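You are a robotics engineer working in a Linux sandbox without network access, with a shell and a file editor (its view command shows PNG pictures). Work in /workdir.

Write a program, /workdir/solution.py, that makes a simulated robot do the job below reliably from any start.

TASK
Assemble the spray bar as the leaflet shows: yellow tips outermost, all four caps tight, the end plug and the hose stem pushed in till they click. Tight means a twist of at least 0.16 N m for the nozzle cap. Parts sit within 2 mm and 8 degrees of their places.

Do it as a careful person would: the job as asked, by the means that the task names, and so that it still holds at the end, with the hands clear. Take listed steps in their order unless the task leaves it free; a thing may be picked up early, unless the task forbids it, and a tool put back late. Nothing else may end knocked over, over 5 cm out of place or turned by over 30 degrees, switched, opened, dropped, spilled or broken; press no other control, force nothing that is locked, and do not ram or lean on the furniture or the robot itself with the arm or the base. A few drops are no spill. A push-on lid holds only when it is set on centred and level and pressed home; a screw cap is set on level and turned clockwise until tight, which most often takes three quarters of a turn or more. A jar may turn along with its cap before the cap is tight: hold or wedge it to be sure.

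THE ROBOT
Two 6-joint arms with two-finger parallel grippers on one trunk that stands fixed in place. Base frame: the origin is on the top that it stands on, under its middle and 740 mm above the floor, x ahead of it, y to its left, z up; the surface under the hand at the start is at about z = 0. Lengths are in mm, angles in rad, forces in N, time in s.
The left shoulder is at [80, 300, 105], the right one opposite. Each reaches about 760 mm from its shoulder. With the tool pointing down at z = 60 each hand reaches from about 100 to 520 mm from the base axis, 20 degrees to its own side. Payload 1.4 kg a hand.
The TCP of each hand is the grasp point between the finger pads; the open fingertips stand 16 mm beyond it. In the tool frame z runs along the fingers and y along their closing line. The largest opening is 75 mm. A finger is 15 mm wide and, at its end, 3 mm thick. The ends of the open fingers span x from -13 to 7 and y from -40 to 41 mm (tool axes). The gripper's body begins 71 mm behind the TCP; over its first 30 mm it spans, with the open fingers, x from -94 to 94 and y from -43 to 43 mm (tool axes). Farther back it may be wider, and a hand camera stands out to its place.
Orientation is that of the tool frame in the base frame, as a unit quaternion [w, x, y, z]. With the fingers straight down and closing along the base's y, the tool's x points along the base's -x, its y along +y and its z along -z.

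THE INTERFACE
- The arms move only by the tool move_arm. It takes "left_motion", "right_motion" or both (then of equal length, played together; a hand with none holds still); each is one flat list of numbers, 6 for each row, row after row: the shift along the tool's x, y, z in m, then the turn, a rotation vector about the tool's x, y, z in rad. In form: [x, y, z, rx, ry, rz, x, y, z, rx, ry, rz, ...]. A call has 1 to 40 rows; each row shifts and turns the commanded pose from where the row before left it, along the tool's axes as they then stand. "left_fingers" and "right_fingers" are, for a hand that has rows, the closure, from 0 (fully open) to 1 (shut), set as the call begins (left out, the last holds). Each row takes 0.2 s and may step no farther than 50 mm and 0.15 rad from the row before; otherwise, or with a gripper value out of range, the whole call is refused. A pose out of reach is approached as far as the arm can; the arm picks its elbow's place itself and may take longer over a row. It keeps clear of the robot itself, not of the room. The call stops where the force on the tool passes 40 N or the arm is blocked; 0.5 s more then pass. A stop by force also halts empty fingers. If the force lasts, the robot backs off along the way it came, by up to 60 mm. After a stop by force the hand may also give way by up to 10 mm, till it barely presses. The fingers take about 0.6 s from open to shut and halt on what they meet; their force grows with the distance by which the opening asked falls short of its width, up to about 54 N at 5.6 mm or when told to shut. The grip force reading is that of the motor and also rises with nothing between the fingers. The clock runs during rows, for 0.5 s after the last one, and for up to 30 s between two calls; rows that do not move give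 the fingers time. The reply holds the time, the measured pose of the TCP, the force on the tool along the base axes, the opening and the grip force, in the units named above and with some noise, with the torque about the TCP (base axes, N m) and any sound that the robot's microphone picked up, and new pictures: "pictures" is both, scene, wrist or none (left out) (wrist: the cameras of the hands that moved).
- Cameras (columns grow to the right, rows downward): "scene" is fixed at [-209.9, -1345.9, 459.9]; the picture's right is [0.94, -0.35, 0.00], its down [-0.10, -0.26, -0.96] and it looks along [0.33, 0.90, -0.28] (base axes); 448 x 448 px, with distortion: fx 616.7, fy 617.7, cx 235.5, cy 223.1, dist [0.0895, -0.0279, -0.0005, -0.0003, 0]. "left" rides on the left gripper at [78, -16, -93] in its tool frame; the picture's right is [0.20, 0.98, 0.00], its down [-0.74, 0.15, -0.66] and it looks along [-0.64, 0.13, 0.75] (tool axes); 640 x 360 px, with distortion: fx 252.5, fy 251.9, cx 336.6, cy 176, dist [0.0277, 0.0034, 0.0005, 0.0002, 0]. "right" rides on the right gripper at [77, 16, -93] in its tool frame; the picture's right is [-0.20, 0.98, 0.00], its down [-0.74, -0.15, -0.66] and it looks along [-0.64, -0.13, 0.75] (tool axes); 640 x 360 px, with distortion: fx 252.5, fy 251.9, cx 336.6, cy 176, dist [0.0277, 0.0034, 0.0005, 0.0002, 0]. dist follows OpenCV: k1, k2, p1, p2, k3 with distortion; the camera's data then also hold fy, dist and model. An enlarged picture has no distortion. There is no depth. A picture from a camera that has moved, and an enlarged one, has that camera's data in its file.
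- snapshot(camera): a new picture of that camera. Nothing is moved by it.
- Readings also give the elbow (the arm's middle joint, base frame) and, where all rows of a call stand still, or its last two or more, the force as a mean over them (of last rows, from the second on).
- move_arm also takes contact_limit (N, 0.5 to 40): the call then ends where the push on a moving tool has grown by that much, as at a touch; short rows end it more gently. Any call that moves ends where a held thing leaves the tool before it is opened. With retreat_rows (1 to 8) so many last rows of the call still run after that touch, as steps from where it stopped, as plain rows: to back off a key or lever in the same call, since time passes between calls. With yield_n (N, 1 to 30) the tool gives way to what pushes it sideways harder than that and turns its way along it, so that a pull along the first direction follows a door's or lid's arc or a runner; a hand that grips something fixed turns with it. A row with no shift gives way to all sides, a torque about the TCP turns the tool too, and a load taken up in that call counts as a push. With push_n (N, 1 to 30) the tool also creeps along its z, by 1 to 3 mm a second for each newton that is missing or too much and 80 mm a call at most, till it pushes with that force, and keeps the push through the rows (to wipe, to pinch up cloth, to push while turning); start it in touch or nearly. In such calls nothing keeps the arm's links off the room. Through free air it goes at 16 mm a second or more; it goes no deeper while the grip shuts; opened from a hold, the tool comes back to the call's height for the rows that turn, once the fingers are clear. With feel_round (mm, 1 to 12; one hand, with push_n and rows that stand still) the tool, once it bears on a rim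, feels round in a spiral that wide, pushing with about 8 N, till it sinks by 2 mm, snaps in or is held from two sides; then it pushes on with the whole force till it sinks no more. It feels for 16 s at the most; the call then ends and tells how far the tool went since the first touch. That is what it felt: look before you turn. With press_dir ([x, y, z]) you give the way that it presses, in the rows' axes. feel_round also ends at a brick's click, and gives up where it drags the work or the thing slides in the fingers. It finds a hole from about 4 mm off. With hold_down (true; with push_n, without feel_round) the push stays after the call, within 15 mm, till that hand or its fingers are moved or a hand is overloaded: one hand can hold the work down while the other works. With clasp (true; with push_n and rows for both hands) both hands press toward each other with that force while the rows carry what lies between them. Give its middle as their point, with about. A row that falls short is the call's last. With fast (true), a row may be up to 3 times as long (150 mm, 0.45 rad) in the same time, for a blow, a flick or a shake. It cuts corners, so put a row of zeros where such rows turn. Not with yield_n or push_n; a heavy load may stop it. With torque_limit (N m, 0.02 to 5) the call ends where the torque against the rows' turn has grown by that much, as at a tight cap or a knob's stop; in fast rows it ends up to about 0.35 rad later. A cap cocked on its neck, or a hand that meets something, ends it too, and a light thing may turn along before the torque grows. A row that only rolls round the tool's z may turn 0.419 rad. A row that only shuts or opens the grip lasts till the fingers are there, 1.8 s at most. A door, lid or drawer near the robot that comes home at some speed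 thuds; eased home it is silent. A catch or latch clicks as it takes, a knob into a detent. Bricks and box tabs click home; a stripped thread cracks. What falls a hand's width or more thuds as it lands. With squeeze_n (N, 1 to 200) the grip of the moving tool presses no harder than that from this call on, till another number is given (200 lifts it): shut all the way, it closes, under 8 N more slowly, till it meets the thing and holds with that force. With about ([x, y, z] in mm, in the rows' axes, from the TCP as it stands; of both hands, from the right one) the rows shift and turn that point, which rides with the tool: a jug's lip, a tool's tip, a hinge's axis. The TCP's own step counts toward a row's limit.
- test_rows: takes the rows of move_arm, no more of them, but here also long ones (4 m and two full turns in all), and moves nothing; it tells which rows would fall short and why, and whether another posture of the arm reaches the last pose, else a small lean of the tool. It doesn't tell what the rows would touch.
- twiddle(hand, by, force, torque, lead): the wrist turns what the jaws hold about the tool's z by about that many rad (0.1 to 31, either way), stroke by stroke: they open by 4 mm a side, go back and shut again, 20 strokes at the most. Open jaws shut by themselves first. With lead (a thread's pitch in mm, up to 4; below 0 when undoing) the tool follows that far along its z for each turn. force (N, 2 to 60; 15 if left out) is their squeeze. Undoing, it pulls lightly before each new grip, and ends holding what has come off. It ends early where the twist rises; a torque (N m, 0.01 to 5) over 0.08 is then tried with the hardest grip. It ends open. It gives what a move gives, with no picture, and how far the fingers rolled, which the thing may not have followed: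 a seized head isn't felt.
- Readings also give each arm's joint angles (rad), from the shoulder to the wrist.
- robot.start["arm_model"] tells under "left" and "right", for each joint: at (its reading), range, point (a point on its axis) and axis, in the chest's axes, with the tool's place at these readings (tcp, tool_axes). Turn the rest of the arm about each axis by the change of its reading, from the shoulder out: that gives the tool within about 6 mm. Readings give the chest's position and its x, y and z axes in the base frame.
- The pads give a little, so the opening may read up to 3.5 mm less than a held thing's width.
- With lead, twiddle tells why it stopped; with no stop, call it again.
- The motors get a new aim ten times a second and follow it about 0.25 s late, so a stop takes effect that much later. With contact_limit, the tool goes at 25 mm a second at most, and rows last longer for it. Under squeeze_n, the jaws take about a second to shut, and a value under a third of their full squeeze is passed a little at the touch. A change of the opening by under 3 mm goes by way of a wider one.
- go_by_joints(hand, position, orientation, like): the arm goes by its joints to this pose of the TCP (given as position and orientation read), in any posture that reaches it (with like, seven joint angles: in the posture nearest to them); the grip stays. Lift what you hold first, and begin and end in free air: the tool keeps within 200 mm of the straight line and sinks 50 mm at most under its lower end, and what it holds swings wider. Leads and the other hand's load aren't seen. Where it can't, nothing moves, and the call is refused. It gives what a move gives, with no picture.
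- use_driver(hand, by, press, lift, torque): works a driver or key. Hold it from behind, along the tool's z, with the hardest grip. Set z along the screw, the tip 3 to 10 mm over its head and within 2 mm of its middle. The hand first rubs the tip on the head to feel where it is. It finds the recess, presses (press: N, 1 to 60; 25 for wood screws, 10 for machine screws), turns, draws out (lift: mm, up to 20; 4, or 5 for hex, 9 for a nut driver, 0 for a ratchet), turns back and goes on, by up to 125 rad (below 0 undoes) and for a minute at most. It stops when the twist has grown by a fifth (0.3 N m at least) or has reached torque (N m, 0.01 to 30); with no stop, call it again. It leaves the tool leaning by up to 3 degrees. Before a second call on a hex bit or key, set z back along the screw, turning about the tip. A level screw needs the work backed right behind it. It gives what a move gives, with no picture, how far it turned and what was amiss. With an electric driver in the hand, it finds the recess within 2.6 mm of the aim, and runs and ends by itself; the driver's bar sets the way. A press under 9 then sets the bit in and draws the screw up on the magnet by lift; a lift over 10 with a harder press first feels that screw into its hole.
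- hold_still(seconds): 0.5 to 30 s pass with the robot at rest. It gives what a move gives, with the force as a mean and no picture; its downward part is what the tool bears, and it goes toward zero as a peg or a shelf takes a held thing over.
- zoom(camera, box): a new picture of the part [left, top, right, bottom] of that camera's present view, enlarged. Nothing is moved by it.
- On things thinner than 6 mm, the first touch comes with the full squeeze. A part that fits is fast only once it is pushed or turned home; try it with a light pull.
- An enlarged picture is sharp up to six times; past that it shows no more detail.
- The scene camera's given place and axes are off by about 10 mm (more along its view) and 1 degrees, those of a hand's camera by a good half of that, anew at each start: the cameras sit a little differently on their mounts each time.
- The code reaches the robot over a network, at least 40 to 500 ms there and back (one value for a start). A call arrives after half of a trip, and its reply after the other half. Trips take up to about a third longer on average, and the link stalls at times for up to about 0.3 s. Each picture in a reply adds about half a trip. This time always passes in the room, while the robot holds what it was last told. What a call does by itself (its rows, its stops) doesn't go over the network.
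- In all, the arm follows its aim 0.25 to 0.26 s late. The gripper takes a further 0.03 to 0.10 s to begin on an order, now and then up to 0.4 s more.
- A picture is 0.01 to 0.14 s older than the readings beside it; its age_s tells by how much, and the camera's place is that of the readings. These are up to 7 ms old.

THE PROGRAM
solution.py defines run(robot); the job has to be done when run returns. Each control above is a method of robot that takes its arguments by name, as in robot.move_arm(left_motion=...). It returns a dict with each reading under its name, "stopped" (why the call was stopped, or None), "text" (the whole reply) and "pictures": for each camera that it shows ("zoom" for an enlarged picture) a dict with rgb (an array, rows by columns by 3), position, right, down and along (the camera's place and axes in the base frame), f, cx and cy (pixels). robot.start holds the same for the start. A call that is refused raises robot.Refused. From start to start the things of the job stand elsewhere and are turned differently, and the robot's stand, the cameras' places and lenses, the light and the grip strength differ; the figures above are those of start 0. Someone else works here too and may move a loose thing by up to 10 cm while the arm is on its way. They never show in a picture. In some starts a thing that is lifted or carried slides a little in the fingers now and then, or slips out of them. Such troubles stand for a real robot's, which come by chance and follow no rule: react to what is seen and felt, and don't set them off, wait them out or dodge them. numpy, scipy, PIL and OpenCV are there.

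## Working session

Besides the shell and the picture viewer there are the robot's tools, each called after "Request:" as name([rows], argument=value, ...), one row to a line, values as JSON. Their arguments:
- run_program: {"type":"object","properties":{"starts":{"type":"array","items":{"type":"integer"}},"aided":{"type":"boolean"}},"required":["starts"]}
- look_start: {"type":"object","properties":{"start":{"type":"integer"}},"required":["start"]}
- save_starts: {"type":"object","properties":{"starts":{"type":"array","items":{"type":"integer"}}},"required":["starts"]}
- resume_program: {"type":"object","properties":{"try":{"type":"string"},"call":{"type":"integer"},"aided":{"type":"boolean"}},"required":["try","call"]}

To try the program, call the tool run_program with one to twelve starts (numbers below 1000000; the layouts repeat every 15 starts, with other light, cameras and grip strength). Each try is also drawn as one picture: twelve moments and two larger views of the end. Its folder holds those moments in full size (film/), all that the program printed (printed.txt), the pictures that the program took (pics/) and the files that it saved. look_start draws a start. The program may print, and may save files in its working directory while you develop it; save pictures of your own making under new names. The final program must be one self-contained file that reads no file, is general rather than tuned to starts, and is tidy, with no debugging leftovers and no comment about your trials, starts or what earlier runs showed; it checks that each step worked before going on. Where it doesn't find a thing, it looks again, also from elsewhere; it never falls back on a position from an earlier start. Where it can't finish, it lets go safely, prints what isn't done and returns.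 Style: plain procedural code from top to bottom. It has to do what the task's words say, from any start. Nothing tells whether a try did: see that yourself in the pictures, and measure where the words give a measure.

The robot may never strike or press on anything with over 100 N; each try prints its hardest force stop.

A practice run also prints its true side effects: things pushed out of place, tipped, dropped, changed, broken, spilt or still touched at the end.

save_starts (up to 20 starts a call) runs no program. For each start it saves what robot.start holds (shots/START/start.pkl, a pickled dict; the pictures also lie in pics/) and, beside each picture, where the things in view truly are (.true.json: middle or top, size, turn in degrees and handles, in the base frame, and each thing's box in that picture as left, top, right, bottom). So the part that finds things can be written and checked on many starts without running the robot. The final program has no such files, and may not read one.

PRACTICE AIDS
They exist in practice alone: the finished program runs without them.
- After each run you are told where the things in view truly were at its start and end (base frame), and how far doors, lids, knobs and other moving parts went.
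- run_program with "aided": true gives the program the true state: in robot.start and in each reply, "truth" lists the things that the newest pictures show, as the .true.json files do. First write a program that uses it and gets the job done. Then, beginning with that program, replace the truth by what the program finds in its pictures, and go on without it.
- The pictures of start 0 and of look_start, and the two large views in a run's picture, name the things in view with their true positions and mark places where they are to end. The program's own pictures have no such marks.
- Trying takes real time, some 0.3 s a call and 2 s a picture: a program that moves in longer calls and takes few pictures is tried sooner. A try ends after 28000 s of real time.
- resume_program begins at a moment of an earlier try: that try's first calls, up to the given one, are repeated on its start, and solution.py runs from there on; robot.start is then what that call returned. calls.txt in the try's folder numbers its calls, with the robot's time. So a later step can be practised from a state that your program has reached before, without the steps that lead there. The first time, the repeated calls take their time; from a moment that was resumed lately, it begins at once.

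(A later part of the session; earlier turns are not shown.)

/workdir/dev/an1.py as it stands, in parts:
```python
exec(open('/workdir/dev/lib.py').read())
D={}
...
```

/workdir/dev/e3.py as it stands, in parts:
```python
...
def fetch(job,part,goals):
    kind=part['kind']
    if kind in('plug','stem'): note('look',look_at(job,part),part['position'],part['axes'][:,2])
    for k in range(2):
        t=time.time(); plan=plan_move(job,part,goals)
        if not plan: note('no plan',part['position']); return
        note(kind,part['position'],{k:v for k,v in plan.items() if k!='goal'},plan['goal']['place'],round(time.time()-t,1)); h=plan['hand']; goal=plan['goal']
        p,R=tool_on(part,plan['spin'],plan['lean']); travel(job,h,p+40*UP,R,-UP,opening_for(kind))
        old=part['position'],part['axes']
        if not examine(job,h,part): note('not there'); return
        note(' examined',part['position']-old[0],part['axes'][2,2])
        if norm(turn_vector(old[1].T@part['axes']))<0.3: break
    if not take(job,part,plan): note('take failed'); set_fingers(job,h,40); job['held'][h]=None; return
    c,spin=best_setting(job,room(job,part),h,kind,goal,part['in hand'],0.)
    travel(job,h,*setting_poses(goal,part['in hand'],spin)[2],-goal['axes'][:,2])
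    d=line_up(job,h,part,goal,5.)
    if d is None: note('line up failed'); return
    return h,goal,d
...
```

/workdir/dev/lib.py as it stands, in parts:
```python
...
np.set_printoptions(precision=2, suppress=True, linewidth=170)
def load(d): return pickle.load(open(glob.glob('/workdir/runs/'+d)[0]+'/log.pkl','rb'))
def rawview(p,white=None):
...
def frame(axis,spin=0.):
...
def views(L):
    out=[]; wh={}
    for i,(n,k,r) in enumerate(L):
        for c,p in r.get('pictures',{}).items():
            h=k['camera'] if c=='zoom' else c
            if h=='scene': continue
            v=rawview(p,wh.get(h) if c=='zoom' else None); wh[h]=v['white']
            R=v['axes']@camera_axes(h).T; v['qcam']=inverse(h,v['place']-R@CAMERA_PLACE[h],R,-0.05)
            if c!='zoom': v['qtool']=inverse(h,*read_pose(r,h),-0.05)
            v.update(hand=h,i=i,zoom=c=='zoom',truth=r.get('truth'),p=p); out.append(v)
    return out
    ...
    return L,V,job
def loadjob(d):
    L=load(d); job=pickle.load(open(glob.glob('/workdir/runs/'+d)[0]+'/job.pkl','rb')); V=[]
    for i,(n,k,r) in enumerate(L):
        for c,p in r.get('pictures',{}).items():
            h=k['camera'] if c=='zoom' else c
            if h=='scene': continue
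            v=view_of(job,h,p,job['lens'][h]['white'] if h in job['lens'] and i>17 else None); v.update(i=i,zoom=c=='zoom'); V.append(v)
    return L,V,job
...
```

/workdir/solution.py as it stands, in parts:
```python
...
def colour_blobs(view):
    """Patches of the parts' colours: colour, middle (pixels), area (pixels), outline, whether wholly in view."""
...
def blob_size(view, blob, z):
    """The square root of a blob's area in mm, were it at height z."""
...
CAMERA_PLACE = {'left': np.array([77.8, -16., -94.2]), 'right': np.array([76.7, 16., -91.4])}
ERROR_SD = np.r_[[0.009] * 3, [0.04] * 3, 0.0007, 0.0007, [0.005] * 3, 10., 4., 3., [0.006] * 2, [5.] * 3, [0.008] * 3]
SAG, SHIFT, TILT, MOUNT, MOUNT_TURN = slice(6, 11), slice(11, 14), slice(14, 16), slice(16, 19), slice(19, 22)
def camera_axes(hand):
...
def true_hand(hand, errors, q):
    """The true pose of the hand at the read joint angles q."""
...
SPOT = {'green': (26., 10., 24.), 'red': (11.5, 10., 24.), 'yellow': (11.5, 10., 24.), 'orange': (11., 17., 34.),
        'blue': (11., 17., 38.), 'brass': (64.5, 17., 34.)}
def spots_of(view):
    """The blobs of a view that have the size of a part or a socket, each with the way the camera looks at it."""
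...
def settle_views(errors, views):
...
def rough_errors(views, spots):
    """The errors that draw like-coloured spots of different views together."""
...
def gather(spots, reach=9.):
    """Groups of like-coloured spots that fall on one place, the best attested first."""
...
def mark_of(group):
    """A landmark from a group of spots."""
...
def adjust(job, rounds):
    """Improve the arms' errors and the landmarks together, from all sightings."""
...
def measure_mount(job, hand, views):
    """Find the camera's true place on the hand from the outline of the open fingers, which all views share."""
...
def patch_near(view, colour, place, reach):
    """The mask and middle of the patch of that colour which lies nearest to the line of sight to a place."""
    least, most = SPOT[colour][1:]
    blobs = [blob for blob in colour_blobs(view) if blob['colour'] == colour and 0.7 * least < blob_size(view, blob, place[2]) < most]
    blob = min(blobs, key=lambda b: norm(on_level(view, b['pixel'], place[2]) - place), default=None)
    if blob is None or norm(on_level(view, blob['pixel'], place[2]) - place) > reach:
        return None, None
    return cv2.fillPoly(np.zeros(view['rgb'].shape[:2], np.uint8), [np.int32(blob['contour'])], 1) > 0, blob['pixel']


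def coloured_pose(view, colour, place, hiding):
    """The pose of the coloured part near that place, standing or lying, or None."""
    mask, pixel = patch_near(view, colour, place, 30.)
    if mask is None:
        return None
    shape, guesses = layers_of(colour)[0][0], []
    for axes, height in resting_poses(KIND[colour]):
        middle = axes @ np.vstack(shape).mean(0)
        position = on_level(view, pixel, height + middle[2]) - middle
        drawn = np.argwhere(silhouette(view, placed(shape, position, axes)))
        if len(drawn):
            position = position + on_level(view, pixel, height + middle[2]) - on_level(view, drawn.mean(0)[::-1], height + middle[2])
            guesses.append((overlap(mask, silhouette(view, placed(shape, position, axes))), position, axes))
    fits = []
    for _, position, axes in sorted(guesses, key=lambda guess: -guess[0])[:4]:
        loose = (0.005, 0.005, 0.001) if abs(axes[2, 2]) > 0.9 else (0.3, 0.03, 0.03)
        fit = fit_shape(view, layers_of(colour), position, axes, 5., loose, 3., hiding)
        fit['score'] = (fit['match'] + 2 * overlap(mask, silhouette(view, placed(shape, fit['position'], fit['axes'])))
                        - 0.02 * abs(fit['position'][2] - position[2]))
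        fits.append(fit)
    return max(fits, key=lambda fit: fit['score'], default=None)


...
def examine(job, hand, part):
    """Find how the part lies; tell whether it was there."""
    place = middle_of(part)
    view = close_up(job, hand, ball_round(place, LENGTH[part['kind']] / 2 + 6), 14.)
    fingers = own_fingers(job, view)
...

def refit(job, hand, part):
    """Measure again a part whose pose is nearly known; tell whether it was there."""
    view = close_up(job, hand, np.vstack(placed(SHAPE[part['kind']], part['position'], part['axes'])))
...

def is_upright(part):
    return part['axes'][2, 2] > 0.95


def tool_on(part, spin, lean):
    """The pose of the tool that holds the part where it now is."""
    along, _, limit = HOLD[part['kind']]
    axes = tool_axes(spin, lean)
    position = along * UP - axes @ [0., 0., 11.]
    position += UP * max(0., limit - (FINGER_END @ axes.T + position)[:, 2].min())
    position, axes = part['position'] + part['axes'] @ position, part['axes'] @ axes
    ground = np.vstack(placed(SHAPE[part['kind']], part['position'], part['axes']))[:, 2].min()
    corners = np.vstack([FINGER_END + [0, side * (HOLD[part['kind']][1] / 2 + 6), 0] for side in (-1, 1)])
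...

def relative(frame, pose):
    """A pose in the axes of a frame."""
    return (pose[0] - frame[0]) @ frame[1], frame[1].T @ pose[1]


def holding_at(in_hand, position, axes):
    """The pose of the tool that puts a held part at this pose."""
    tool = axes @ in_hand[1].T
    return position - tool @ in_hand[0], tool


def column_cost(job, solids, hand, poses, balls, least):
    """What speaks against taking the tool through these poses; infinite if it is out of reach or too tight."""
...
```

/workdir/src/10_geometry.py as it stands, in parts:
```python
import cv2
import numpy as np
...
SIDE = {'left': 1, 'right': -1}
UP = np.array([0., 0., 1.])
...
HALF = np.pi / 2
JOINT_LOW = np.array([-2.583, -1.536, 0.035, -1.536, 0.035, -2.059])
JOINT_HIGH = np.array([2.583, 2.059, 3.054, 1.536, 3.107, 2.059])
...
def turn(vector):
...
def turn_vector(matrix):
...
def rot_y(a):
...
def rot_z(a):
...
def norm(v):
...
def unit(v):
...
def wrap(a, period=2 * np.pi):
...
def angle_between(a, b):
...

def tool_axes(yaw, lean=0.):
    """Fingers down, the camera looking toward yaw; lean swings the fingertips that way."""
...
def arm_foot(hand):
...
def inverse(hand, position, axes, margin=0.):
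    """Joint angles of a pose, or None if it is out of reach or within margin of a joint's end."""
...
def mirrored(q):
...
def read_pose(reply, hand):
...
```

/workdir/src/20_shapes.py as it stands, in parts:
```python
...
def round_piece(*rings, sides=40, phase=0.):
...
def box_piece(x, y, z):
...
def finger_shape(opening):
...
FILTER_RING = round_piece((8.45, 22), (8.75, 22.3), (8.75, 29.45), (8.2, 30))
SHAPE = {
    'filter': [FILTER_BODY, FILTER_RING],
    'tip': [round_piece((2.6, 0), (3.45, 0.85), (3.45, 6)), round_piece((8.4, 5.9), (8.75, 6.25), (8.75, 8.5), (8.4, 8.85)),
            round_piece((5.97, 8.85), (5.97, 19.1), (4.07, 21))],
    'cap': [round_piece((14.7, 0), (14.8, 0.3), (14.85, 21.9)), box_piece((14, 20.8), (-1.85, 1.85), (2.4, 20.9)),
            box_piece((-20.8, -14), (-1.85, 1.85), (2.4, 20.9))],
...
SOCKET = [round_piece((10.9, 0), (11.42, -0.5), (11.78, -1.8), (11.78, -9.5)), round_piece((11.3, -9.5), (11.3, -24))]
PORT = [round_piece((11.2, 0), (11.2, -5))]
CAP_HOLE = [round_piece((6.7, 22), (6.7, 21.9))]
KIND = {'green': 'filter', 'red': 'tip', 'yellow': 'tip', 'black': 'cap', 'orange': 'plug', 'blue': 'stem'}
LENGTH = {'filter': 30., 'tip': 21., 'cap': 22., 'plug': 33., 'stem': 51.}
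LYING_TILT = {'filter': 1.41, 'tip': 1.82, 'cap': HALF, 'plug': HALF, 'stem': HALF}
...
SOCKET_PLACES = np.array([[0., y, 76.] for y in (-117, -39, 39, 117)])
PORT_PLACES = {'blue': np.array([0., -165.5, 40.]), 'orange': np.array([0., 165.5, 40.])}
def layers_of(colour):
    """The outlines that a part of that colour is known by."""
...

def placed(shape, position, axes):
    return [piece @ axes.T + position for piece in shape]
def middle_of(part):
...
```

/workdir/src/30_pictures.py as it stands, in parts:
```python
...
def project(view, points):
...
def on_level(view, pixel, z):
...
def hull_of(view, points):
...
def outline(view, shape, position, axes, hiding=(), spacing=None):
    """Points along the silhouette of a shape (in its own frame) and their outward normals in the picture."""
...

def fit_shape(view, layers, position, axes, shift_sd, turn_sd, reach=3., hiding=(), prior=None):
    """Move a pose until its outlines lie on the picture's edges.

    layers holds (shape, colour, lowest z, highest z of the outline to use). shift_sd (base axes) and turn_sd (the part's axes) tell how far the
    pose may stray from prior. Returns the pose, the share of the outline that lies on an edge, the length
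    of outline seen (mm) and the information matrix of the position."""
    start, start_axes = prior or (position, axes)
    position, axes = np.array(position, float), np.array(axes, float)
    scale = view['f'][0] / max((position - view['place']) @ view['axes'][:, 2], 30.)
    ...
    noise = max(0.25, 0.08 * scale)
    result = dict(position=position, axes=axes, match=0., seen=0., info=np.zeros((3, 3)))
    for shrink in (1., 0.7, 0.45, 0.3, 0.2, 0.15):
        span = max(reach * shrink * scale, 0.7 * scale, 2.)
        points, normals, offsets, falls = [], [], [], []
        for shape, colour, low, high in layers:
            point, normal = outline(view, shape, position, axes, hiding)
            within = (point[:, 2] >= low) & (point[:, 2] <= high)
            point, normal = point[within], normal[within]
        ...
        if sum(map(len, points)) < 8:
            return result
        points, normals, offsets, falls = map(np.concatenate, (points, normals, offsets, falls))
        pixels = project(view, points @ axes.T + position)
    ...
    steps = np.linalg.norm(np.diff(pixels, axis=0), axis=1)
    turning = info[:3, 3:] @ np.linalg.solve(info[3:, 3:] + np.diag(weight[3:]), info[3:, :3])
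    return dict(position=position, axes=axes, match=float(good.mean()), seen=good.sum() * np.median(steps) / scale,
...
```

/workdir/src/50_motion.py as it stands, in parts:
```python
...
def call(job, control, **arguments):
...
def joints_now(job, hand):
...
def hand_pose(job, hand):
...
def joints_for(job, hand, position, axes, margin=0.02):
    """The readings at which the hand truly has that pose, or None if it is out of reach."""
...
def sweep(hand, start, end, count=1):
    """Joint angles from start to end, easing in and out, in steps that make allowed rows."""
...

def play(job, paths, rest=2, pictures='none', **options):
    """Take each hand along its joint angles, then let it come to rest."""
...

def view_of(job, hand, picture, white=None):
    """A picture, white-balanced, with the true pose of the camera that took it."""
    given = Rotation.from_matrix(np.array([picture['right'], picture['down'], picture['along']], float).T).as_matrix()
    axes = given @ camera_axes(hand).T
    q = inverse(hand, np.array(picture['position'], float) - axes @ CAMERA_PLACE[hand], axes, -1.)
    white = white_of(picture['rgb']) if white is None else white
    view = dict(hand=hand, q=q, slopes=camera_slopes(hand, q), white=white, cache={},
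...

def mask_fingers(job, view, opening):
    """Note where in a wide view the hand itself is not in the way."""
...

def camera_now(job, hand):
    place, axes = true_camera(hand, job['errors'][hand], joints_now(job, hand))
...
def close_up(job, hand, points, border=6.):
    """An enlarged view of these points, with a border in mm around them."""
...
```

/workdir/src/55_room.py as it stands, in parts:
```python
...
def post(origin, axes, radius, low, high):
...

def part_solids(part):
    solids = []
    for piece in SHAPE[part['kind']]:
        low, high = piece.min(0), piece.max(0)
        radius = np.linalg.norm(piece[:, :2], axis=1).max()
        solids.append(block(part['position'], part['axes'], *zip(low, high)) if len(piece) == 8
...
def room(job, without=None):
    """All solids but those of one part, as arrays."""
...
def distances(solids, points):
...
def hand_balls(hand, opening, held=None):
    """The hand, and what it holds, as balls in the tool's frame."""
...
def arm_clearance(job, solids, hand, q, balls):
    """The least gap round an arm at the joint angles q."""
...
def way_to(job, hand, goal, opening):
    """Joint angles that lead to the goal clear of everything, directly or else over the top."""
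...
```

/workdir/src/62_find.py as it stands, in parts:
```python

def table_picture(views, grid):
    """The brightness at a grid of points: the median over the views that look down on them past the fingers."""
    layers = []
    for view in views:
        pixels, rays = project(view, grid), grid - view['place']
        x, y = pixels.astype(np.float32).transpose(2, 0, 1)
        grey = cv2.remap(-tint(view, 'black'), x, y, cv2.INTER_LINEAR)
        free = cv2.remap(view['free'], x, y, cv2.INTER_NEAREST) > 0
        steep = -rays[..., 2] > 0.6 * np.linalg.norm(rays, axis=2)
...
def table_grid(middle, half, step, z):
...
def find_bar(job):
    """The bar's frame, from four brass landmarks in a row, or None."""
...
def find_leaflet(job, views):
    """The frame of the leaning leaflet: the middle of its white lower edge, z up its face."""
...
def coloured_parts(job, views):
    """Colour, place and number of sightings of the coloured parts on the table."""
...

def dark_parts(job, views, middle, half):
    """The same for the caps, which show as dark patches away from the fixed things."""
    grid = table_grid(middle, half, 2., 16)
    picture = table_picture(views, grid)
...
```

```bash
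cd /workdir; python - <<'E'
def sub(f,a,b,n=1):
    s=open(f).read(); assert s.count(a)>=1,(f,a); open(f,'w').write(s.replace(a,b))
# layers hide those before them
sub('src/30_pictures.py','''        for shape, colour, low, high in layers:
            point, normal = outline(view, shape, position, axes, hiding)
''','''        for k, (shape, colour, low, high) in enumerate(layers):
            in_front = [piece for layer in layers[k + 1:] for piece in placed(layer[0], position, axes)]
            point, normal = outline(view, shape, position, axes, [*hiding, *in_front])
''')
sub('src/30_pictures.py','''    layers holds (shape, colour, lowest z, highest z of the outline to use). shift_sd (base axes) and turn_sd (the part's axes) tell how far the
    pose may stray from prior. Returns the pose, the share of the outline that lies on an edge, the length
    of outline seen (mm) and the information matrix of the position."""
    start, start_axes = prior or (position, axes)
''','''    layers holds (shape, colour, lowest z, highest z of the outline to use), the hindmost first. shift_sd (base
    axes) and turn_sd (the part's axes) tell how far the pose may stray. Returns the pose, the share of the
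    outline that lies on an edge (match) and the length of that share in mm (seen)."""
    start, start_axes = position, axes
''')
sub('src/30_pictures.py',"reach=3., hiding=(), prior=None):","reach=3., hiding=()):")
sub('src/30_pictures.py',"    result = dict(position=position, axes=axes, match=0., seen=0., info=np.zeros((3, 3)))\n","")
sub('src/30_pictures.py',"            return result\n","            return dict(position=start, axes=start_axes, match=0., seen=0.)\n")
s=open('src/30_pictures.py').read()
s=s[:s.index("    turning = info[:3, 3:]")]+"    return dict(position=position, axes=axes, match=float(good.mean()), seen=good.sum() * np.median(steps) / scale)\n"
open('src/30_pictures.py','w').write(s)
sub('src/50_motion.py','''def view_of(job, hand, picture, white=None):
    """A picture, white-balanced, with the true pose of the camera that took it."""
    given = Rotation.from_matrix(np.array([picture['right'], picture['down'], picture['along']], float).T).as_matrix()
    axes = given @ camera_axes(hand).T
    q = inverse(hand, np.array(picture['position'], float) - axes @ CAMERA_PLACE[hand], axes, -1.)
''','''def given_pose(picture):
    axes = np.array([picture['right'], picture['down'], picture['along']], float).T
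    return np.array(picture['position'], float), Rotation.from_matrix(axes).as_matrix()


def view_of(job, hand, picture, white=None):
    """A picture, white-balanced, with the true pose of the camera that took it."""
    q = inverse(hand, *holding_at(job['mount'][hand], *given_pose(picture)), -1.)
''')
sub('src/50_motion.py',"def play(job, paths, rest=2, pictures='none', **options):","def play(job, paths, rest=3, pictures='none', **options):")
s=open('src/70_plan.py').read()
a=s.index("def relative(frame"); b=s.index("def column_cost")
open('src/70_plan.py','w').write(s[:a]+s[b:])
g=open('src/10_geometry.py').read()
g=g.replace("def tool_axes(",'''def relative(frame, pose):
    """A pose in the axes of a frame."""
    return (pose[0] - frame[0]) @ frame[1], frame[1].T @ pose[1]


def holding_at(in_hand, position, axes):
    """The pose of the tool that puts what rides on it at this pose."""
    tool = axes @ in_hand[1].T
    return position - tool @ in_hand[0], tool


def tool_axes(''')
open('src/10_geometry.py','w').write(g)
sub('src/55_room.py','''def part_solids(part):
    solids = []
''','''def part_solids(part):
    if not part['known'] and (part['kind'] == 'cap' or not is_upright(part)):
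        return [post(middle_of(part) * [1, 1, 0], np.eye(3), 21 if part['kind'] == 'cap' else 27, 0, 22)]
    solids = []
''')
s=open('src/20_shapes.py').read()
s=s.rstrip()+'''


def is_upright(part):
    return part['axes'][2, 2] > 0.95


def lowest_point(kind, axes):
    return (np.vstack(SHAPE[kind]) @ axes[2]).min()


'''
s=s.replace("PORT = [round_piece((11.2, 0), (11.2, -5))]","PORT = [round_piece((11.22, 0), (11.22, -5))]")
open('src/20_shapes.py','w').write(s)
E
cat > src/60_survey.py <<'E'


# ---------------------------------------------------------------- survey
# Joint angles of the right arm; the left arm takes their mirror images, half a round later.

RAISED = np.array([0, 0.2, 1.35, 1.45, HALF, 0])
PARKED = np.array([-0.7, -0.3, 1.7, 1.45, HALF, 0])
ROUND = np.array([(-1.57, -0.23, 1.69, 1.42, 1.43, 1.23), (-1.41, -0.27, 1.56, 1.38, 1.3, 1.79),
                  (-1.5, -0.1, 1.6, 1.48, 0.97, 1.7), (-0.94, -0.22, 1.58, 1.21, 1.21, 1.6),
                  (-0.95, -0.1, 1.6, 1.48, 0.97, 1.7), (-0.7, -0.31, 1.64, 1.46, 1.15, 1.),
                  (-0.4, -0.1, 1.6, 1.48, 0.97, 1.7), (0.1, -0.1, 1.6, 1.48, 0.97, 1.7),
                  (0.55, -0.1, 1.6, 1.48, 0.97, 1.7), (0.95, -0.35, 1.9, 1.48, 1.12, 1.5),
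                  (0.9, -0.35, 1.95, 1.45, 1.57, 0.5), (0.6, 0.1, 1.6, 1.35, 1.57, 0.),
                  (0.5, 0.35, 1.35, 1.25, 1.77, -0.8), (0.9, 0.1, 1.6, 1.3, 2.17, -1.7),
                  (0.4, 0.1, 1.6, 1.3, 2.17, -1.7), (-0.2, -0.3, 1.9, 1.45, 2.12, -1.6),
                  (-0.7, -0.3, 1.9, 1.45, 2.12, -1.6), (-0.3, 0., 1.6, 1.4, 1.57, 0.)])


def sided(hand, q):
    return q if hand == 'right' else mirrored(q)


def swing_both(job, goals, pictures='none'):
    count = max(len(sweep(hand, joints_now(job, hand), q)) for hand, q in goals.items()) - 1
    paths = {hand: sweep(hand, joints_now(job, hand), q, count) for hand, q in goals.items()}
    return play(job, paths, 3, pictures, left_fingers=0., right_fingers=0.)


def look_round(job):
    """Wide views of the whole table; each round takes them from slightly other places."""
    shifted = ROUND + [(0., -0.18, 0.15)[job['rounds'] % 3], 0, 0, 0, 0, 0]
    job['rounds'] += 1
    views = []
    swing_both(job, {hand: RAISED for hand in SIDE})
    for right, left in zip(shifted, np.roll(shifted, len(ROUND) // 2, 0)):
        pictures = swing_both(job, {'right': right, 'left': mirrored(left)}, 'wrist').get('pictures', {})
        views += [view_of(job, hand, pictures[hand]) for hand in SIDE if hand in pictures]
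    swing_both(job, {hand: sided(hand, PARKED) for hand in SIDE})
    return views


def calibrate(job, views):
    spots = [spot for view in views for spot in spots_of(view)]
    job['errors'] = rough_errors(views, spots)
    settle_views(job['errors'], views)
    job['marks'] = [mark_of(group) for group in gather(spots) if len(group) > 1]
    adjust(job, 3)
    for hand in SIDE:
        measure_mount(job, hand, views)
        own = [view for view in views if view['hand'] == hand]
        job['lens'][hand] = dict({key: own[0][key] for key in ('f', 'centre', 'dist')},
                                 white=np.median([view['white'] for view in own], 0))
    adjust(job, 6)
    settle_views(job['errors'], views)


E
python - <<'E'
s=open('/workdir/src/62_find.py').read()
s=s.replace("    layers = []\n    for view in views:\n","    layers = []\n    for view in views:\n")
s=s.replace("free = cv2.remap(view['free'], x, y, cv2.INTER_NEAREST) > 0","free = cv2.remap(past_fingers(job, view), x, y, cv2.INTER_NEAREST) > 0")
s=s.replace("def table_picture(views, grid):",'''def past_fingers(job, view):
    """Where in a wide view the open hand itself is not in the way."""
    rows, columns = view['rgb'].shape[:2]
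    free = np.pad(np.ones((rows - 4, columns - 4), np.uint8), 2)
    pose = true_hand(view['hand'], job['errors'][view['hand']], view['q'])
    for piece in placed(finger_shape(75.) + [box_piece((-100, 12), (-75, 75), (-72, -52))], *pose):
        hull = np.int32(hull_of(view, piece)[1])
        cv2.polylines(cv2.fillConvexPoly(free, hull, 0), [hull], True, 0, 8)
    return free


def table_picture(job, views, grid):''').replace("table_picture(views, grid)","table_picture(job, views, grid)")
s=s.replace('''def dark_parts(job, views, middle, half):
    """The same for the caps, which show as dark patches away from the fixed things."""
    grid = table_grid(middle, half, 2., 16)''','''def dark_parts(job, views):
    """The same for the caps, which show as dark patches away from the fixed things."""
    grid = table_grid(job['bar'][0] - [60, 0, 0], (360, 580), 2., 16)''')
s=s.rstrip()+'''


def supposed_part(colour, place):
    """A part found in the wide views, in the attitude that it most likely has."""
    kind = KIND[colour]
    standing = kind in ('tip', 'cap') or (kind == 'filter' and place[2] > 19)
    axes = np.eye(3) if standing else rot_y(HALF)
    position = place * [1, 1, 0] if standing else place - axes[:, 2] * LENGTH[kind] / 2
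    return dict(kind=kind, colour=colour, position=position, axes=axes, known=False, place=None)


def list_parts(job, views):
    """Note the loose parts that the views show; tell whether those still needed are all among them."""
    found = coloured_parts(job, views) + dark_parts(job, views)
    found.sort(key=lambda item: (len(misses_near(job, item[1])), -item[2]))
    job['parts'], complete = [part for part in job['parts'] if part['place'] is not None], True
    for colour, places in STEPS:
        needed = len(open_places(job, colour, places))
        own = [supposed_part(colour, place) for other, place, _ in found if other == colour][:needed]
        job['parts'] += own
        complete &= len(own) == needed
        note(colour, needed, [(place.round(), round(n, 1)) for other, place, n in found if other == colour])  # DEV
    return complete


def search(job, views=()):
    """Find the loose parts, looking again from elsewhere while some are missing."""
    views = list(views) or look_round(job)
    for _ in range(2):
        if list_parts(job, views):
            break
        views += look_round(job)
    else:
        list_parts(job, views)
    job['lost'] = False


def map_station(job):
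    """Calibrate the arms and find the bar, the leaflet and the parts; tell whether the bar was found."""
    views = []
    for _ in range(3):
        views += look_round(job)
        calibrate(job, views)
        job['bar'] = find_bar(job)
        if job['bar']:
            job['leaflet'] = find_leaflet(job, views)
            search(job, views)
            return True
    return False
'''
open('/workdir/src/62_find.py','w').write(s)
s=open('/workdir/src/50_motion.py').read()
a=s.index("def mask_fingers"); b=s.index("def camera_now")
open('/workdir/src/50_motion.py','w').write(s[:a]+s[b:])
E
cat > src/65_identify.py <<'E'


# ---------------------------------------------------------------- a part seen from close by

def pointing(axis):
    """Axes whose z lies along a level axis, with y level too."""
    level = unit(np.cross(UP, axis))
    return np.c_[np.cross(level, unit(axis)), level, unit(axis)]


def resting_attitudes(kind):
    """The ways that a part can rest on the table: on either end, or lying."""
    headings = np.arange(0, 2 * np.pi, np.pi / 8)
    lying = [rot_z(heading) @ rot_y(LYING_TILT[kind]) for heading in headings]
    return lying if kind in ('plug', 'stem') else [np.eye(3), rot_y(np.pi)] + lying


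def silhouette(view, pieces):
    mask = np.zeros(view['rgb'].shape[:2], np.uint8)
    for piece in pieces:
        cv2.fillConvexPoly(mask, np.int32(np.round(hull_of(view, piece)[1])), 1)
    return mask > 0


def overlap(a, b):
    return (a & b).sum() / max((a | b).sum(), 1)


def patch_near(view, colour, place, reach):
    """The mask and middle of the patch of that colour which lies nearest to the line of sight to a place."""
    least, most = SPOT[colour][1:]
    blobs = [blob for blob in colour_blobs(view)
             if blob['colour'] == colour and 0.7 * least < blob_size(view, blob, place[2]) < 1.1 * most]
    blob = min(blobs, key=lambda b: norm(on_level(view, b['pixel'], place[2]) - place), default=None)
    if blob is None or norm(on_level(view, blob['pixel'], place[2]) - place) > reach:
        return None, None
    return cv2.fillPoly(np.zeros(view['rgb'].shape[:2], np.uint8), [np.int32(blob['contour'])], 1) > 0, blob['pixel']


def mesh_evidence(view, position, axes):
    """The share of a filter's grey body that shows detail, which the bare table doesn't."""
    grey = cv2.GaussianBlur(view['rgb'].mean(2), (0, 0), 1.2)
    detail = np.hypot(*np.gradient(grey)) > 0.004
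    body, ring = (silhouette(view, placed([piece], position, axes)) for piece in SHAPE['filter'])
    body &= ~ndimage.binary_dilation(ring, iterations=8)
    return detail[body].sum() / (body.sum() + 50)


def coloured_pose(view, colour, place, hiding):
    """The pose of the coloured part near that place, standing or lying, or None."""
    mask, pixel = patch_near(view, colour, place, 35.)
    if mask is None:
        return None
    kind, shape, guesses, fits = KIND[colour], layers_of(colour)[0][0], [], []
    for axes in resting_attitudes(kind):
        middle = axes @ np.vstack(shape).mean(0)
        level = middle[2] - lowest_point(kind, axes)
        position = on_level(view, pixel, level) - middle
        drawn = np.argwhere(silhouette(view, placed(shape, position, axes)))
        if len(drawn):
            position = position + on_level(view, pixel, level) - on_level(view, drawn.mean(0)[::-1], level)
            guesses.append((overlap(mask, silhouette(view, placed(shape, position, axes))), position, axes))
    for _, position, axes in sorted(guesses, key=lambda guess: -guess[0])[:7]:
        loose = (0.005, 0.005, 0.001) if abs(axes[2, 2]) > 0.9 else (0.3, 0.02, 0.03)
        fit = fit_shape(view, layers_of(colour), position, axes, 5., loose, 3., hiding)
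        fit['score'] = (fit['match'] + 2 * overlap(mask, silhouette(view, placed(shape, fit['position'], fit['axes'])))
                        - 0.01 * abs(fit['position'][2] - position[2]))
        if kind == 'filter':
            fit['score'] += 0.5 * mesh_evidence(view, fit['position'], fit['axes'])
        fits.append(fit)
    return max(fits, key=lambda fit: fit['score'], default=None)


def cap_pose(view, place, hiding):
    """The pose of the cap near that place."""
    fits = [fit_shape(view, layers_of('black'), place * [1, 1, 0], rot_z(heading), 5., (0.005, 0.005, 0.3), 6., hiding)
            for heading in np.arange(0, np.pi, np.pi / 8)]
    return max(fits, key=lambda fit: fit['match'])


def own_fingers(job, view):
    hand = view['hand']
    return placed(finger_shape(job['reply'][hand + '_width']), *true_hand(hand, job['errors'][hand], view['q']))


def examine(job, hand, part):
    """Find how the part lies; tell whether it was there."""
    place = middle_of(part)
    view = close_up(job, hand, place + (LENGTH[part['kind']] / 2 + 6) * np.vstack([np.eye(3), -np.eye(3)]), 16.)
    fingers = own_fingers(job, view)
    fit = cap_pose(view, place, fingers) if part['kind'] == 'cap' else coloured_pose(view, part['colour'], place, fingers)
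    show(view, 'examine', fit and [(layers_of(part['colour']), fit)])  # DEV
    note(' examined', fit and (fit['position'], fit['axes'][:, 2], round(fit['match'], 2)), truth_near(job, place))  # DEV
    if fit is None or fit['match'] < 0.55:
        return False
    part.update(position=fit['position'], axes=fit['axes'], known=True)
    return True


def refit(job, hand, part):
    """Measure again a part whose pose is nearly known; tell whether it was there."""
    layers = layers_of(part['colour'])[:None if part['place'] is None else 1]
    view = close_up(job, hand, np.vstack(placed(SHAPE[part['kind']], part['position'], part['axes'])))
    loose = (0.004, 0.004, 0.15 if part['kind'] == 'cap' else 0.02)
    for reach in (3.5, 7.):
        fit = fit_shape(view, layers, part['position'], part['axes'], 3., loose, reach, own_fingers(job, view))
        if fit['match'] > 0.55:
            part.update(position=fit['position'], axes=fit['axes'])
            break
    show(view, 'refit', [(layers, fit)])  # DEV
    return fit['match'] > 0.55
E
cat > src/70_plan.py <<'E'


# ---------------------------------------------------------------- planning a grip
# A grip is the pose of the tool in the part's frame: a spin about the part's axis and a lean about the closing line.
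# A goal is the pose that a part is to take, the way out of it, and how far along that way the part enters.

# Where along the part the fingers hold it, its width there, and how far toward its leading end they may reach.
HOLD = {'filter': (26., 17.5, 23.), 'tip': (15., 12., 11.), 'cap': (13., 30., 6.), 'plug': (24., 23., 16.),
        'stem': (24., 23., 16.)}
FINGER_END = np.array([(5.4, 0, 16), (-6.3, 0, 16)])
SPINS = np.arange(24) * np.pi / 12
USUAL_LEAN = 0.15


def tool_on(part, spin, lean):
    """The pose of the tool that holds the part where it now is."""
    along, width, limit = HOLD[part['kind']]
    axes = tool_axes(spin, lean)
    position = along * UP - axes @ [0., 0., 11.]
    position += UP * max(0., limit - (FINGER_END @ axes.T + position)[:, 2].min())
    position, axes = part['position'] + part['axes'] @ position, part['axes'] @ axes
    ground = part['position'][2] + lowest_point(part['kind'], part['axes'])
    corners = np.vstack([FINGER_END + [0, side * (width / 2 + 6), 0] for side in (-1, 1)])
    return position + UP * max(0., ground + 1.5 - (corners @ axes.T + position)[:, 2].min()), axes


def in_hand_for(part, spin, lean):
    return relative(tool_on(part, spin, lean), (part['position'], part['axes'] @ rot_z(spin)))


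def opening_for(kind):
    return HOLD[kind][1] + 12.


def column_cost(job, solids, hand, poses, balls, least):
    """What speaks against taking the tool through these poses; infinite if it is out of reach or too tight."""
    if (balls[:, :3] @ poses[0][1][2] + poses[0][0][2] - 1.25 * balls[:, 3]).min() < 0:
        return np.inf
    path, gap, above_table = [], np.inf, [column[1:] for column in solids]
    for position, axes in poses:
        path.append(joints_for(job, hand, position, axes, 0.035))
        if path[-1] is None:
            return np.inf
    for q in path:
        gap = min(gap, arm_clearance(job, above_table, hand, q, balls))
        if gap < least:
            return np.inf
    room_left = min(np.minimum(q - JOINT_LOW, JOINT_HIGH - q).min() for q in path)
    return 4 * np.exp(-gap / 3) + np.exp(-gap / 12) + np.exp(-room_left / 0.06) + 2 * np.exp(-path[0][2] / 0.4)


def misses_near(job, point):
    return [axes for place, axes in job['misses'] if norm((place - point)[:2]) < 25]


def sight_cost(job, solids, hand, pose, point):
    """What speaks against looking at a point from this pose: things in the way, and failures from there before."""
    camera = pose[0] + pose[1] @ CAMERA_PLACE[hand]
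    line = point + np.outer(np.arange(14, 110, 6), unit(camera - point))
    failures = sum(np.exp(-norm(turn_vector(axes.T @ pose[1])) / 0.5) for axes in misses_near(job, point))
    return 2 * np.clip(1 - distances(solids, line).min() / 7, 0, 1.5) + 3 * failures


def best_pick(job, solids, hand, part, lean, least):
    """The cost and spin of the best grip with that lean."""
    balls, best = hand_balls(hand, opening_for(part['kind'])), (np.inf, 0.)
    for spin in SPINS:
        axes = part['axes'] @ tool_axes(spin, lean)
        wings = abs(wrap(spin, np.pi)) if part['kind'] == 'cap' and part['known'] else 0.
        cost = 3 * abs(axes[2, 1]) + wings
        if axes[2, 2] > -0.6 or abs(axes[2, 1]) > 0.52 or wings > 0.55 or cost > best[0]:
            continue
        position = tool_on(part, spin, lean)[0]
        cost += column_cost(job, solids, hand, [(position + rise * UP, axes) for rise in (0, 12, 25, 45)], balls, least)
        if cost < best[0]:
            cost += sight_cost(job, solids, hand, (position + 15 * UP, axes), middle_of(part) + 4 * UP)
            best = min(best, (cost, spin))
    return best


def setting_poses(goal, in_hand, spin):
    """The tool's poses from just short of the part's seat back to where it waits before going in."""
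    return [holding_at(in_hand, goal['position'] + back * goal['out'], goal['axes'] @ rot_z(spin))
            for back in (2, goal['entry'] + 5, goal['entry'] + 18)]


def best_setting(job, solids, hand, kind, goal, in_hand, least):
    """The cost and spin of the best way to set a held part at its goal."""
    balls, best = hand_balls(hand, HOLD[kind][1] + 8), (np.inf, 0.)
    for spin in SPINS:
        poses = setting_poses(goal, in_hand, spin)
        roll = abs(poses[0][1][2, 1])
        if poses[0][1][2, 2] > -0.25 or roll > 0.52 or 2 * roll > best[0]:
            continue
        cost = 2 * roll + column_cost(job, solids, hand, poses, balls, least)
        if cost < best[0]:
            cost += sight_cost(job, solids, hand, poses[1], goal['position'] + (goal['entry'] + 4) * goal['out'])
            best = min(best, (cost, spin))
    return best


def leans_for(part):
    """The leans worth trying, each with its cost, the cheapest first."""
    if is_upright(part):
        return [(3 * abs(lean - USUAL_LEAN), lean) for lean in (USUAL_LEAN, 0.3, 0., 0.45, -0.2, 0.6)]
    tilt = angle_between(part['axes'][:, 2], UP)
    return sorted((2 * abs(lean - USUAL_LEAN), wrap(lean + side * tilt)) for side in (-1, 1)
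                  for lean in (USUAL_LEAN, 0.35, 0.55, 0.7, 0.8, -0.1, -0.3, -0.45, -0.58))


def plan_move(job, part, goals, least):
    """The cheapest way for one hand to take the part to one of the goals."""
    solids, best = room(job, part), dict(cost=np.inf)
    for lean_cost, lean in leans_for(part):
        for hand in SIDE:
            if lean_cost + 1 >= best['cost']:
                continue
            cost, spin = best_pick(job, solids, hand, part, lean, least)
            for goal in goals:
                total = lean_cost + cost + norm(goal['position'] - part['position']) / 200
                if total + 0.5 < best['cost']:
                    total += best_setting(job, solids, hand, part['kind'], goal, in_hand_for(part, spin, lean), least)[0]
                    best = min(best, dict(cost=total, hand=hand, spin=spin, lean=lean, goal=goal), key=lambda p: p['cost'])
    return best


def table_goals(job, part, tilt, near):
    """Poses at this tilt on free parts of the table, those nearest to a point first."""
    spots = np.array([(x, y, 12.) for x in range(130, 460, 40) for y in range(-420, 421, 40)])
    gaps = distances([column[1:] for column in room(job, part)], spots).min(0)
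    chosen = []
    for spot in sorted(spots[gaps > 42], key=lambda spot: norm(spot - near)):
        if all(norm(spot - other) > 60 for other in chosen):
            chosen.append(spot)
            for heading in np.arange(0, 2 * np.pi, np.pi / 6) if tilt else [0.]:
                axes = rot_z(heading) @ rot_y(tilt)
                position = (spot - axes[:, 2] * LENGTH[part['kind']] / 2) * [1, 1, 0] - lowest_point(part['kind'], axes) * UP
                yield dict(place=None, position=position, axes=axes, out=UP, entry=10.)


def plan_relay(job, part, goals, least):
    """The cheapest way to lay the part where a second grip takes it to a goal, or else nearer to both arms."""
    solids, kind = room(job, part), part['kind']
    upside_down = part['axes'][2, 2] < -0.9
    tilt = 0. if is_upright(part) else 2. if upside_down else LYING_TILT[kind]
    model = dict(part, position=-lowest_point(kind, rot_y(tilt)) * UP, axes=rot_y(tilt), known=False)
    firsts, seconds = [], []
    for hand in SIDE:
        picks = [(best_pick(job, solids, hand, part, lean, least), cost, lean) for cost, lean in leans_for(part)]
        picks = sorted((cost + pick[0], hand, pick[1], lean) for pick, cost, lean in picks if pick[0] < np.inf)
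        firsts += picks if upside_down else picks[:2]
        seconds += sorted((cost + min(best_setting(job, solids, hand, kind, goal, in_hand_for(model, np.pi * (lean < -1), lean), least)[0]
                                      for goal in goals), hand, lean) for cost, lean in leans_for(model))[:4]
    middle, best, found = np.array([200., 0., 0.]), dict(cost=np.inf), 0
    for goal in table_goals(job, part, tilt, (middle + goals[0]['position'] + part['position']) / 3):
        there = dict(model, position=goal['position'], axes=goal['axes'])
        onward = min([cost + best_pick(job, solids, hand, there, lean, least)[0] for cost, hand, lean in seconds if cost < np.inf]
                     + [30 + norm(goal['position'] - middle) / 30])
        for cost, hand, spin, lean in firsts:
            if cost + onward < best['cost']:
                cost += onward + best_setting(job, solids, hand, kind, goal, in_hand_for(part, spin, lean), least)[0]
                best = min(best, dict(cost=cost, hand=hand, spin=spin, lean=lean, goal=goal), key=lambda p: p['cost'])
        found += best['cost'] < 30
        if found > (60 if tilt else 5):
            break
    return best


def plan_for(job, part, goals):
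    """The plan for a part: straight to a goal where that is easy, else by way of the table; None if there is none."""
    for least in (2., 0., -2.):
        plan = plan_move(job, part, goals, least)
        if plan['cost'] > 11 and part['known']:
            relay = plan_relay(job, part, goals, least)
            plan = relay if relay['cost'] < plan['cost'] else plan
        if plan['cost'] < np.inf:
            return plan
    return None


def viewpoint(job, part):
    """The hand and pose from which the part is best seen."""
    solids, options = room(job), []
    for hand in SIDE:
        for spin in SPINS:
            for back in (0., 50.):
                axes = tool_axes(spin, USUAL_LEAN)
                pose = middle_of(part) * [1, 1, 0] + (70 + back) * UP + back * axes[:, 0] * [1, 1, 0], axes
                cost = back / 25 + column_cost(job, solids, hand, [pose], hand_balls(hand, 50.), 6.)
                if cost < np.inf:
                    options.append((cost + sight_cost(job, solids, hand, pose, middle_of(part) + 4 * UP), hand, pose))
    return min(options, key=lambda option: option[0])[1:] if options else None
E
cat > src/75_handle.py <<'E'


# ---------------------------------------------------------------- moving one hand

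def fingers_to(hand, opening):
    return {hand + '_fingers': float(np.clip(1 - opening / 75, 0, 1))}


def set_fingers(job, hand, opening, **options):
    call(job, 'move_arm', **{hand + '_motion': [0.] * 18}, **fingers_to(hand, opening), **options)


def line_to(job, hand, position, axes, step):
    """Joint angles along the straight line from the hand's pose to this one."""
    start, start_axes = hand_pose(job, hand)
    swing = turn_vector(axes @ start_axes.T)
    shares = np.linspace(0, 1, int(max(norm(position - start) / step, norm(swing) / 0.1)) + 2)[1:]
    path = [joints_for(job, hand, start + share * (position - start), turn(share * swing) @ start_axes, -0.15)
            for share in shares]
    return [joints_now(job, hand)] + [q for q in path if q is not None]


def shift_by(job, hand, shift, step=6.):
    position, axes = hand_pose(job, hand)
    return play(job, {hand: line_to(job, hand, position + shift, axes, step)})


def run_up(job, hand, position, axes, way):
    """Joint angles that end at the pose with every joint moving as it will along way: no slack is left to take up."""
    goal, behind = (joints_for(job, hand, position - back * way, axes, -0.1) for back in (0, 8))
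    if goal is None or behind is None:
        return None
    travel = np.where(goal - behind < -0.001, -1, 1) * np.maximum(np.abs(goal - behind), 0.013)
    return [goal - share * travel for share in (1, 1, 0.6, 0.3, 0.1, 0)]


def approach(job, hand, position, axes, way):
    """Go to a pose close by."""
    tail = run_up(job, hand, position, axes, way)
    if tail:
        play(job, {hand: sweep(hand, joints_now(job, hand), tail[0]) + tail[1:]})


def park(job, hand):
    if np.abs(joints_now(job, hand) - sided(hand, PARKED)).max() > 0.1:
        play(job, {hand: way_to(job, hand, sided(hand, PARKED), job['reply'][hand + '_width'])})


def travel(job, hand, position, axes, way, opening=None):
    """Go to a pose from anywhere, with the other arm out of the way."""
    park(job, 'left' if hand == 'right' else 'right')
    tail = run_up(job, hand, position, axes, way)
    if tail:
        width = max(job['reply'][hand + '_width'], opening or 0)
        play(job, {hand: way_to(job, hand, tail[0], width) + tail[1:]}, **(fingers_to(hand, opening) if opening else {}))


# ---------------------------------------------------------------- taking and letting go

def is_holding(job, hand):
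    part = job['held'][hand]
    return part is not None and HOLD[part['kind']][1] - 7 < job['reply'][hand + '_width'] < HOLD[part['kind']][1] + 14


def note_miss(job, hand, point):
    job['misses'].append((point, hand_pose(job, hand)[1]))
    note('MISS')  # DEV


def close_on(job, hand, part, squeeze):
    """Grip the part and note how it sits in the hand; tell whether the fingers met it."""
    set_fingers(job, hand, 0, squeeze_n=squeeze)
    position, axes = relative(hand_pose(job, hand), (part['position'], part['axes']))
    if part['kind'] in ('filter', 'tip'):
        axes = axes @ rot_z(np.arctan2(-axes[1, 0], axes[1, 1]))
    part['in hand'] = position - [0, position[1] + HOLD[part['kind']][0] * axes[1, 2], 0], axes
    job['held'][hand] = part
    note('  gripped', job['reply'][hand + '_width'], job['reply'][hand + '_finger_force'], part['in hand'][0] + HOLD[part['kind']][0] * axes[:, 2])  # DEV
    return is_holding(job, hand)


def let_go(job, hand, rise=25.):
    part = job['held'][hand]
    set_fingers(job, hand, max(job['reply'][hand + '_width'], HOLD[part['kind']][1]) + 12)
    job['held'][hand] = None
    shift_by(job, hand, rise * UP)


def take(job, part, plan):
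    """From above the part: line up, go down, grip and lift. Tells whether the part is in the hand."""
    hand, grip = plan['hand'], (plan['spin'], plan['lean'])
    position, axes = tool_on(part, *grip)
    top = np.vstack(placed(SHAPE[part['kind']], part['position'], part['axes']))[:, 2].max()
    rise = max(6., top + 4 - (FINGER_END @ axes.T + position)[:, 2].min()) * UP
    for tries_left in range(4, -1, -1):
        position, axes = tool_on(part, *grip)
        approach(job, hand, position + rise, axes, -UP)
        if not refit(job, hand, part):
            return False
        miss = tool_on(part, *grip)[0] - hand_pose(job, hand)[0]
        note('  pick miss', miss + rise)  # DEV
        if norm(miss[:2]) < (1.3 if tries_left > 1 else 2.5):
            break
    else:
        return False
    for _ in range(2):
        shift_by(job, hand, miss * UP, 3.)
        if not refit(job, hand, part):
            shift_by(job, hand, rise + 15 * UP)
            return False
        miss = tool_on(part, *grip)[0] - hand_pose(job, hand)[0]
        note('  at grip', miss)  # DEV
        if miss[2] > -1.5:
            break
    if close_on(job, hand, part, 30):
        shift_by(job, hand, 45 * UP)
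    if not is_holding(job, hand):
        let_go(job, hand)
    return is_holding(job, hand)


def measure_held(job, view, part):
    """Measure how the part sits between the fingers, where it may have slid; tell whether it was made out."""
    hand, layers = view['hand'], layers_of(part['colour'])
    errors, fingers = job['errors'][hand], finger_shape(job['reply'][hand + '_width'])
    own = dict(view, place=CAMERA_PLACE[hand] + errors[MOUNT], axes=turn(errors[MOUNT_TURN]) @ camera_axes(hand))
    position, axes = part['in hand']
    fit = fit_shape(own, layers, position, axes, (1.5, 1., 1.5), (0.015, 0.02, 0.1), 3.5, fingers)
    if fit['match'] < 0.7:
        for x, z, tilt in itertools.product((0, -6, 6), (0, -6, 6), (0, -0.3, 0.3)):
            turned = rot_y(tilt) @ axes
            slid = position + HOLD[part['kind']][0] * (axes[:, 2] - turned[:, 2]) + [x, 0, z]
            trial = fit_shape(own, layers, slid, turned, (4., 1., 4.), (0.03, 0.15, 0.2), 5., fingers)
            fit = trial if trial['match'] * trial['seen'] > 1.15 * fit['match'] * fit['seen'] else fit
    show(own, 'held', [(layers, fit)], fingers)  # DEV
    note('  held', fit['position'] - position, np.degrees(turn_vector(axes.T @ fit['axes'])), round(fit['match'], 2), round(fit['seen']))  # DEV
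    if fit['match'] > 0.5:
        part['in hand'] = fit['position'], fit['axes']
    return fit['match'] > 0.5


def held_pose(job, hand, q=None):
    position, axes = true_hand(hand, job['errors'][hand], joints_now(job, hand) if q is None else q)
    offset, attitude = job['held'][hand]['in hand']
    return position + axes @ offset, axes @ attitude


def carry(job, hand, goal):
    """Take the held part to where it waits before going in; tell whether it got there."""
    part = job['held'][hand]
    for least in (1., -2.):
        cost, spin = best_setting(job, room(job, part), hand, part['kind'], goal, part['in hand'], least)
        if cost < np.inf:
            travel(job, hand, *setting_poses(goal, part['in hand'], spin)[2], -goal['out'])
            return is_holding(job, hand)
    return False


def lay_down(job, hand, goal):
    """Lower the held part onto the table under it and let go."""
    part = job['held'][hand]
    measure_held(job, close_up(job, hand, np.vstack(placed(SHAPE[part['kind']], *held_pose(job, hand))), 8.), part)
    position, axes = hand_pose(job, hand)
    own, own_axes = held_pose(job, hand)
    swing = turn(np.cross(own_axes[:, 2], goal['axes'][:, 2]))
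    approach(job, hand, goal['position'] + 8 * UP + swing @ (position - own), swing @ axes, -UP)
    own, own_axes = held_pose(job, hand)
    shift_by(job, hand, -(own[2] + lowest_point(part['kind'], own_axes) + 2) * UP, 2.5)
    part['position'], part['axes'] = held_pose(job, hand)
    let_go(job, hand, 40.)
    note('laid down', part['position'], part['axes'][:, 2])  # DEV


def put_aside(job, hand):
    """Lay the held part on the nearest free spot that the hand can reach, in whichever way it can rest."""
    part, here = job['held'][hand], hand_pose(job, hand)[0]
    for tilt in sorted({0. if part['kind'] in ('filter', 'tip', 'cap') else HALF, LYING_TILT[part['kind']]}):
        for goal in table_goals(job, part, tilt, here):
            if best_setting(job, room(job, part), hand, part['kind'], goal, part['in hand'], 4.)[0] < 6:
                if carry(job, hand, goal):
                    lay_down(job, hand, goal)
                return
E
cat > src/80_fitting.py <<'E'


# ---------------------------------------------------------------- fitting a part to the bar

PORT_DEPTH = 12.1     # how deep a plug or stem sits once it has clicked
CAP_TRAVEL = 5.5      # how far a cap sinks along its thread
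CAP_TWIST = 0.4       # N m; well above the 0.16 that counts as tight


def goal_for(job, kind, place):
    """The seat of a part, with the outlines that mark the spot in the seat's own frame."""
    origin, axes = job['bar']
    if kind in ('plug', 'stem'):
        out = axes @ [0, np.sign(PORT_PLACES[place][1]), 0]
        return dict(place=place, position=origin + axes @ PORT_PLACES[place] - PORT_DEPTH * out, axes=pointing(out), out=out,
                    entry=PORT_DEPTH, layers=[(placed(PORT, PORT_DEPTH * UP, np.eye(3)), place, 0, PORT_DEPTH + 1)])
    sunk, entry = {'filter': (22., 22.), 'tip': (-2., 6.), 'cap': (2.5, 25.5)}[kind]
    layers = [(placed(SOCKET, sunk * UP, np.eye(3)), 'brass', sunk - 15, sunk + 1)]
    if kind != 'filter':
        layers.append((placed([FILTER_RING], (sunk - 22) * UP, np.eye(3)), 'green', sunk - 1, sunk + 9))
    if kind == 'cap':
        colour = 'yellow' if place in (0, 3) else 'red'
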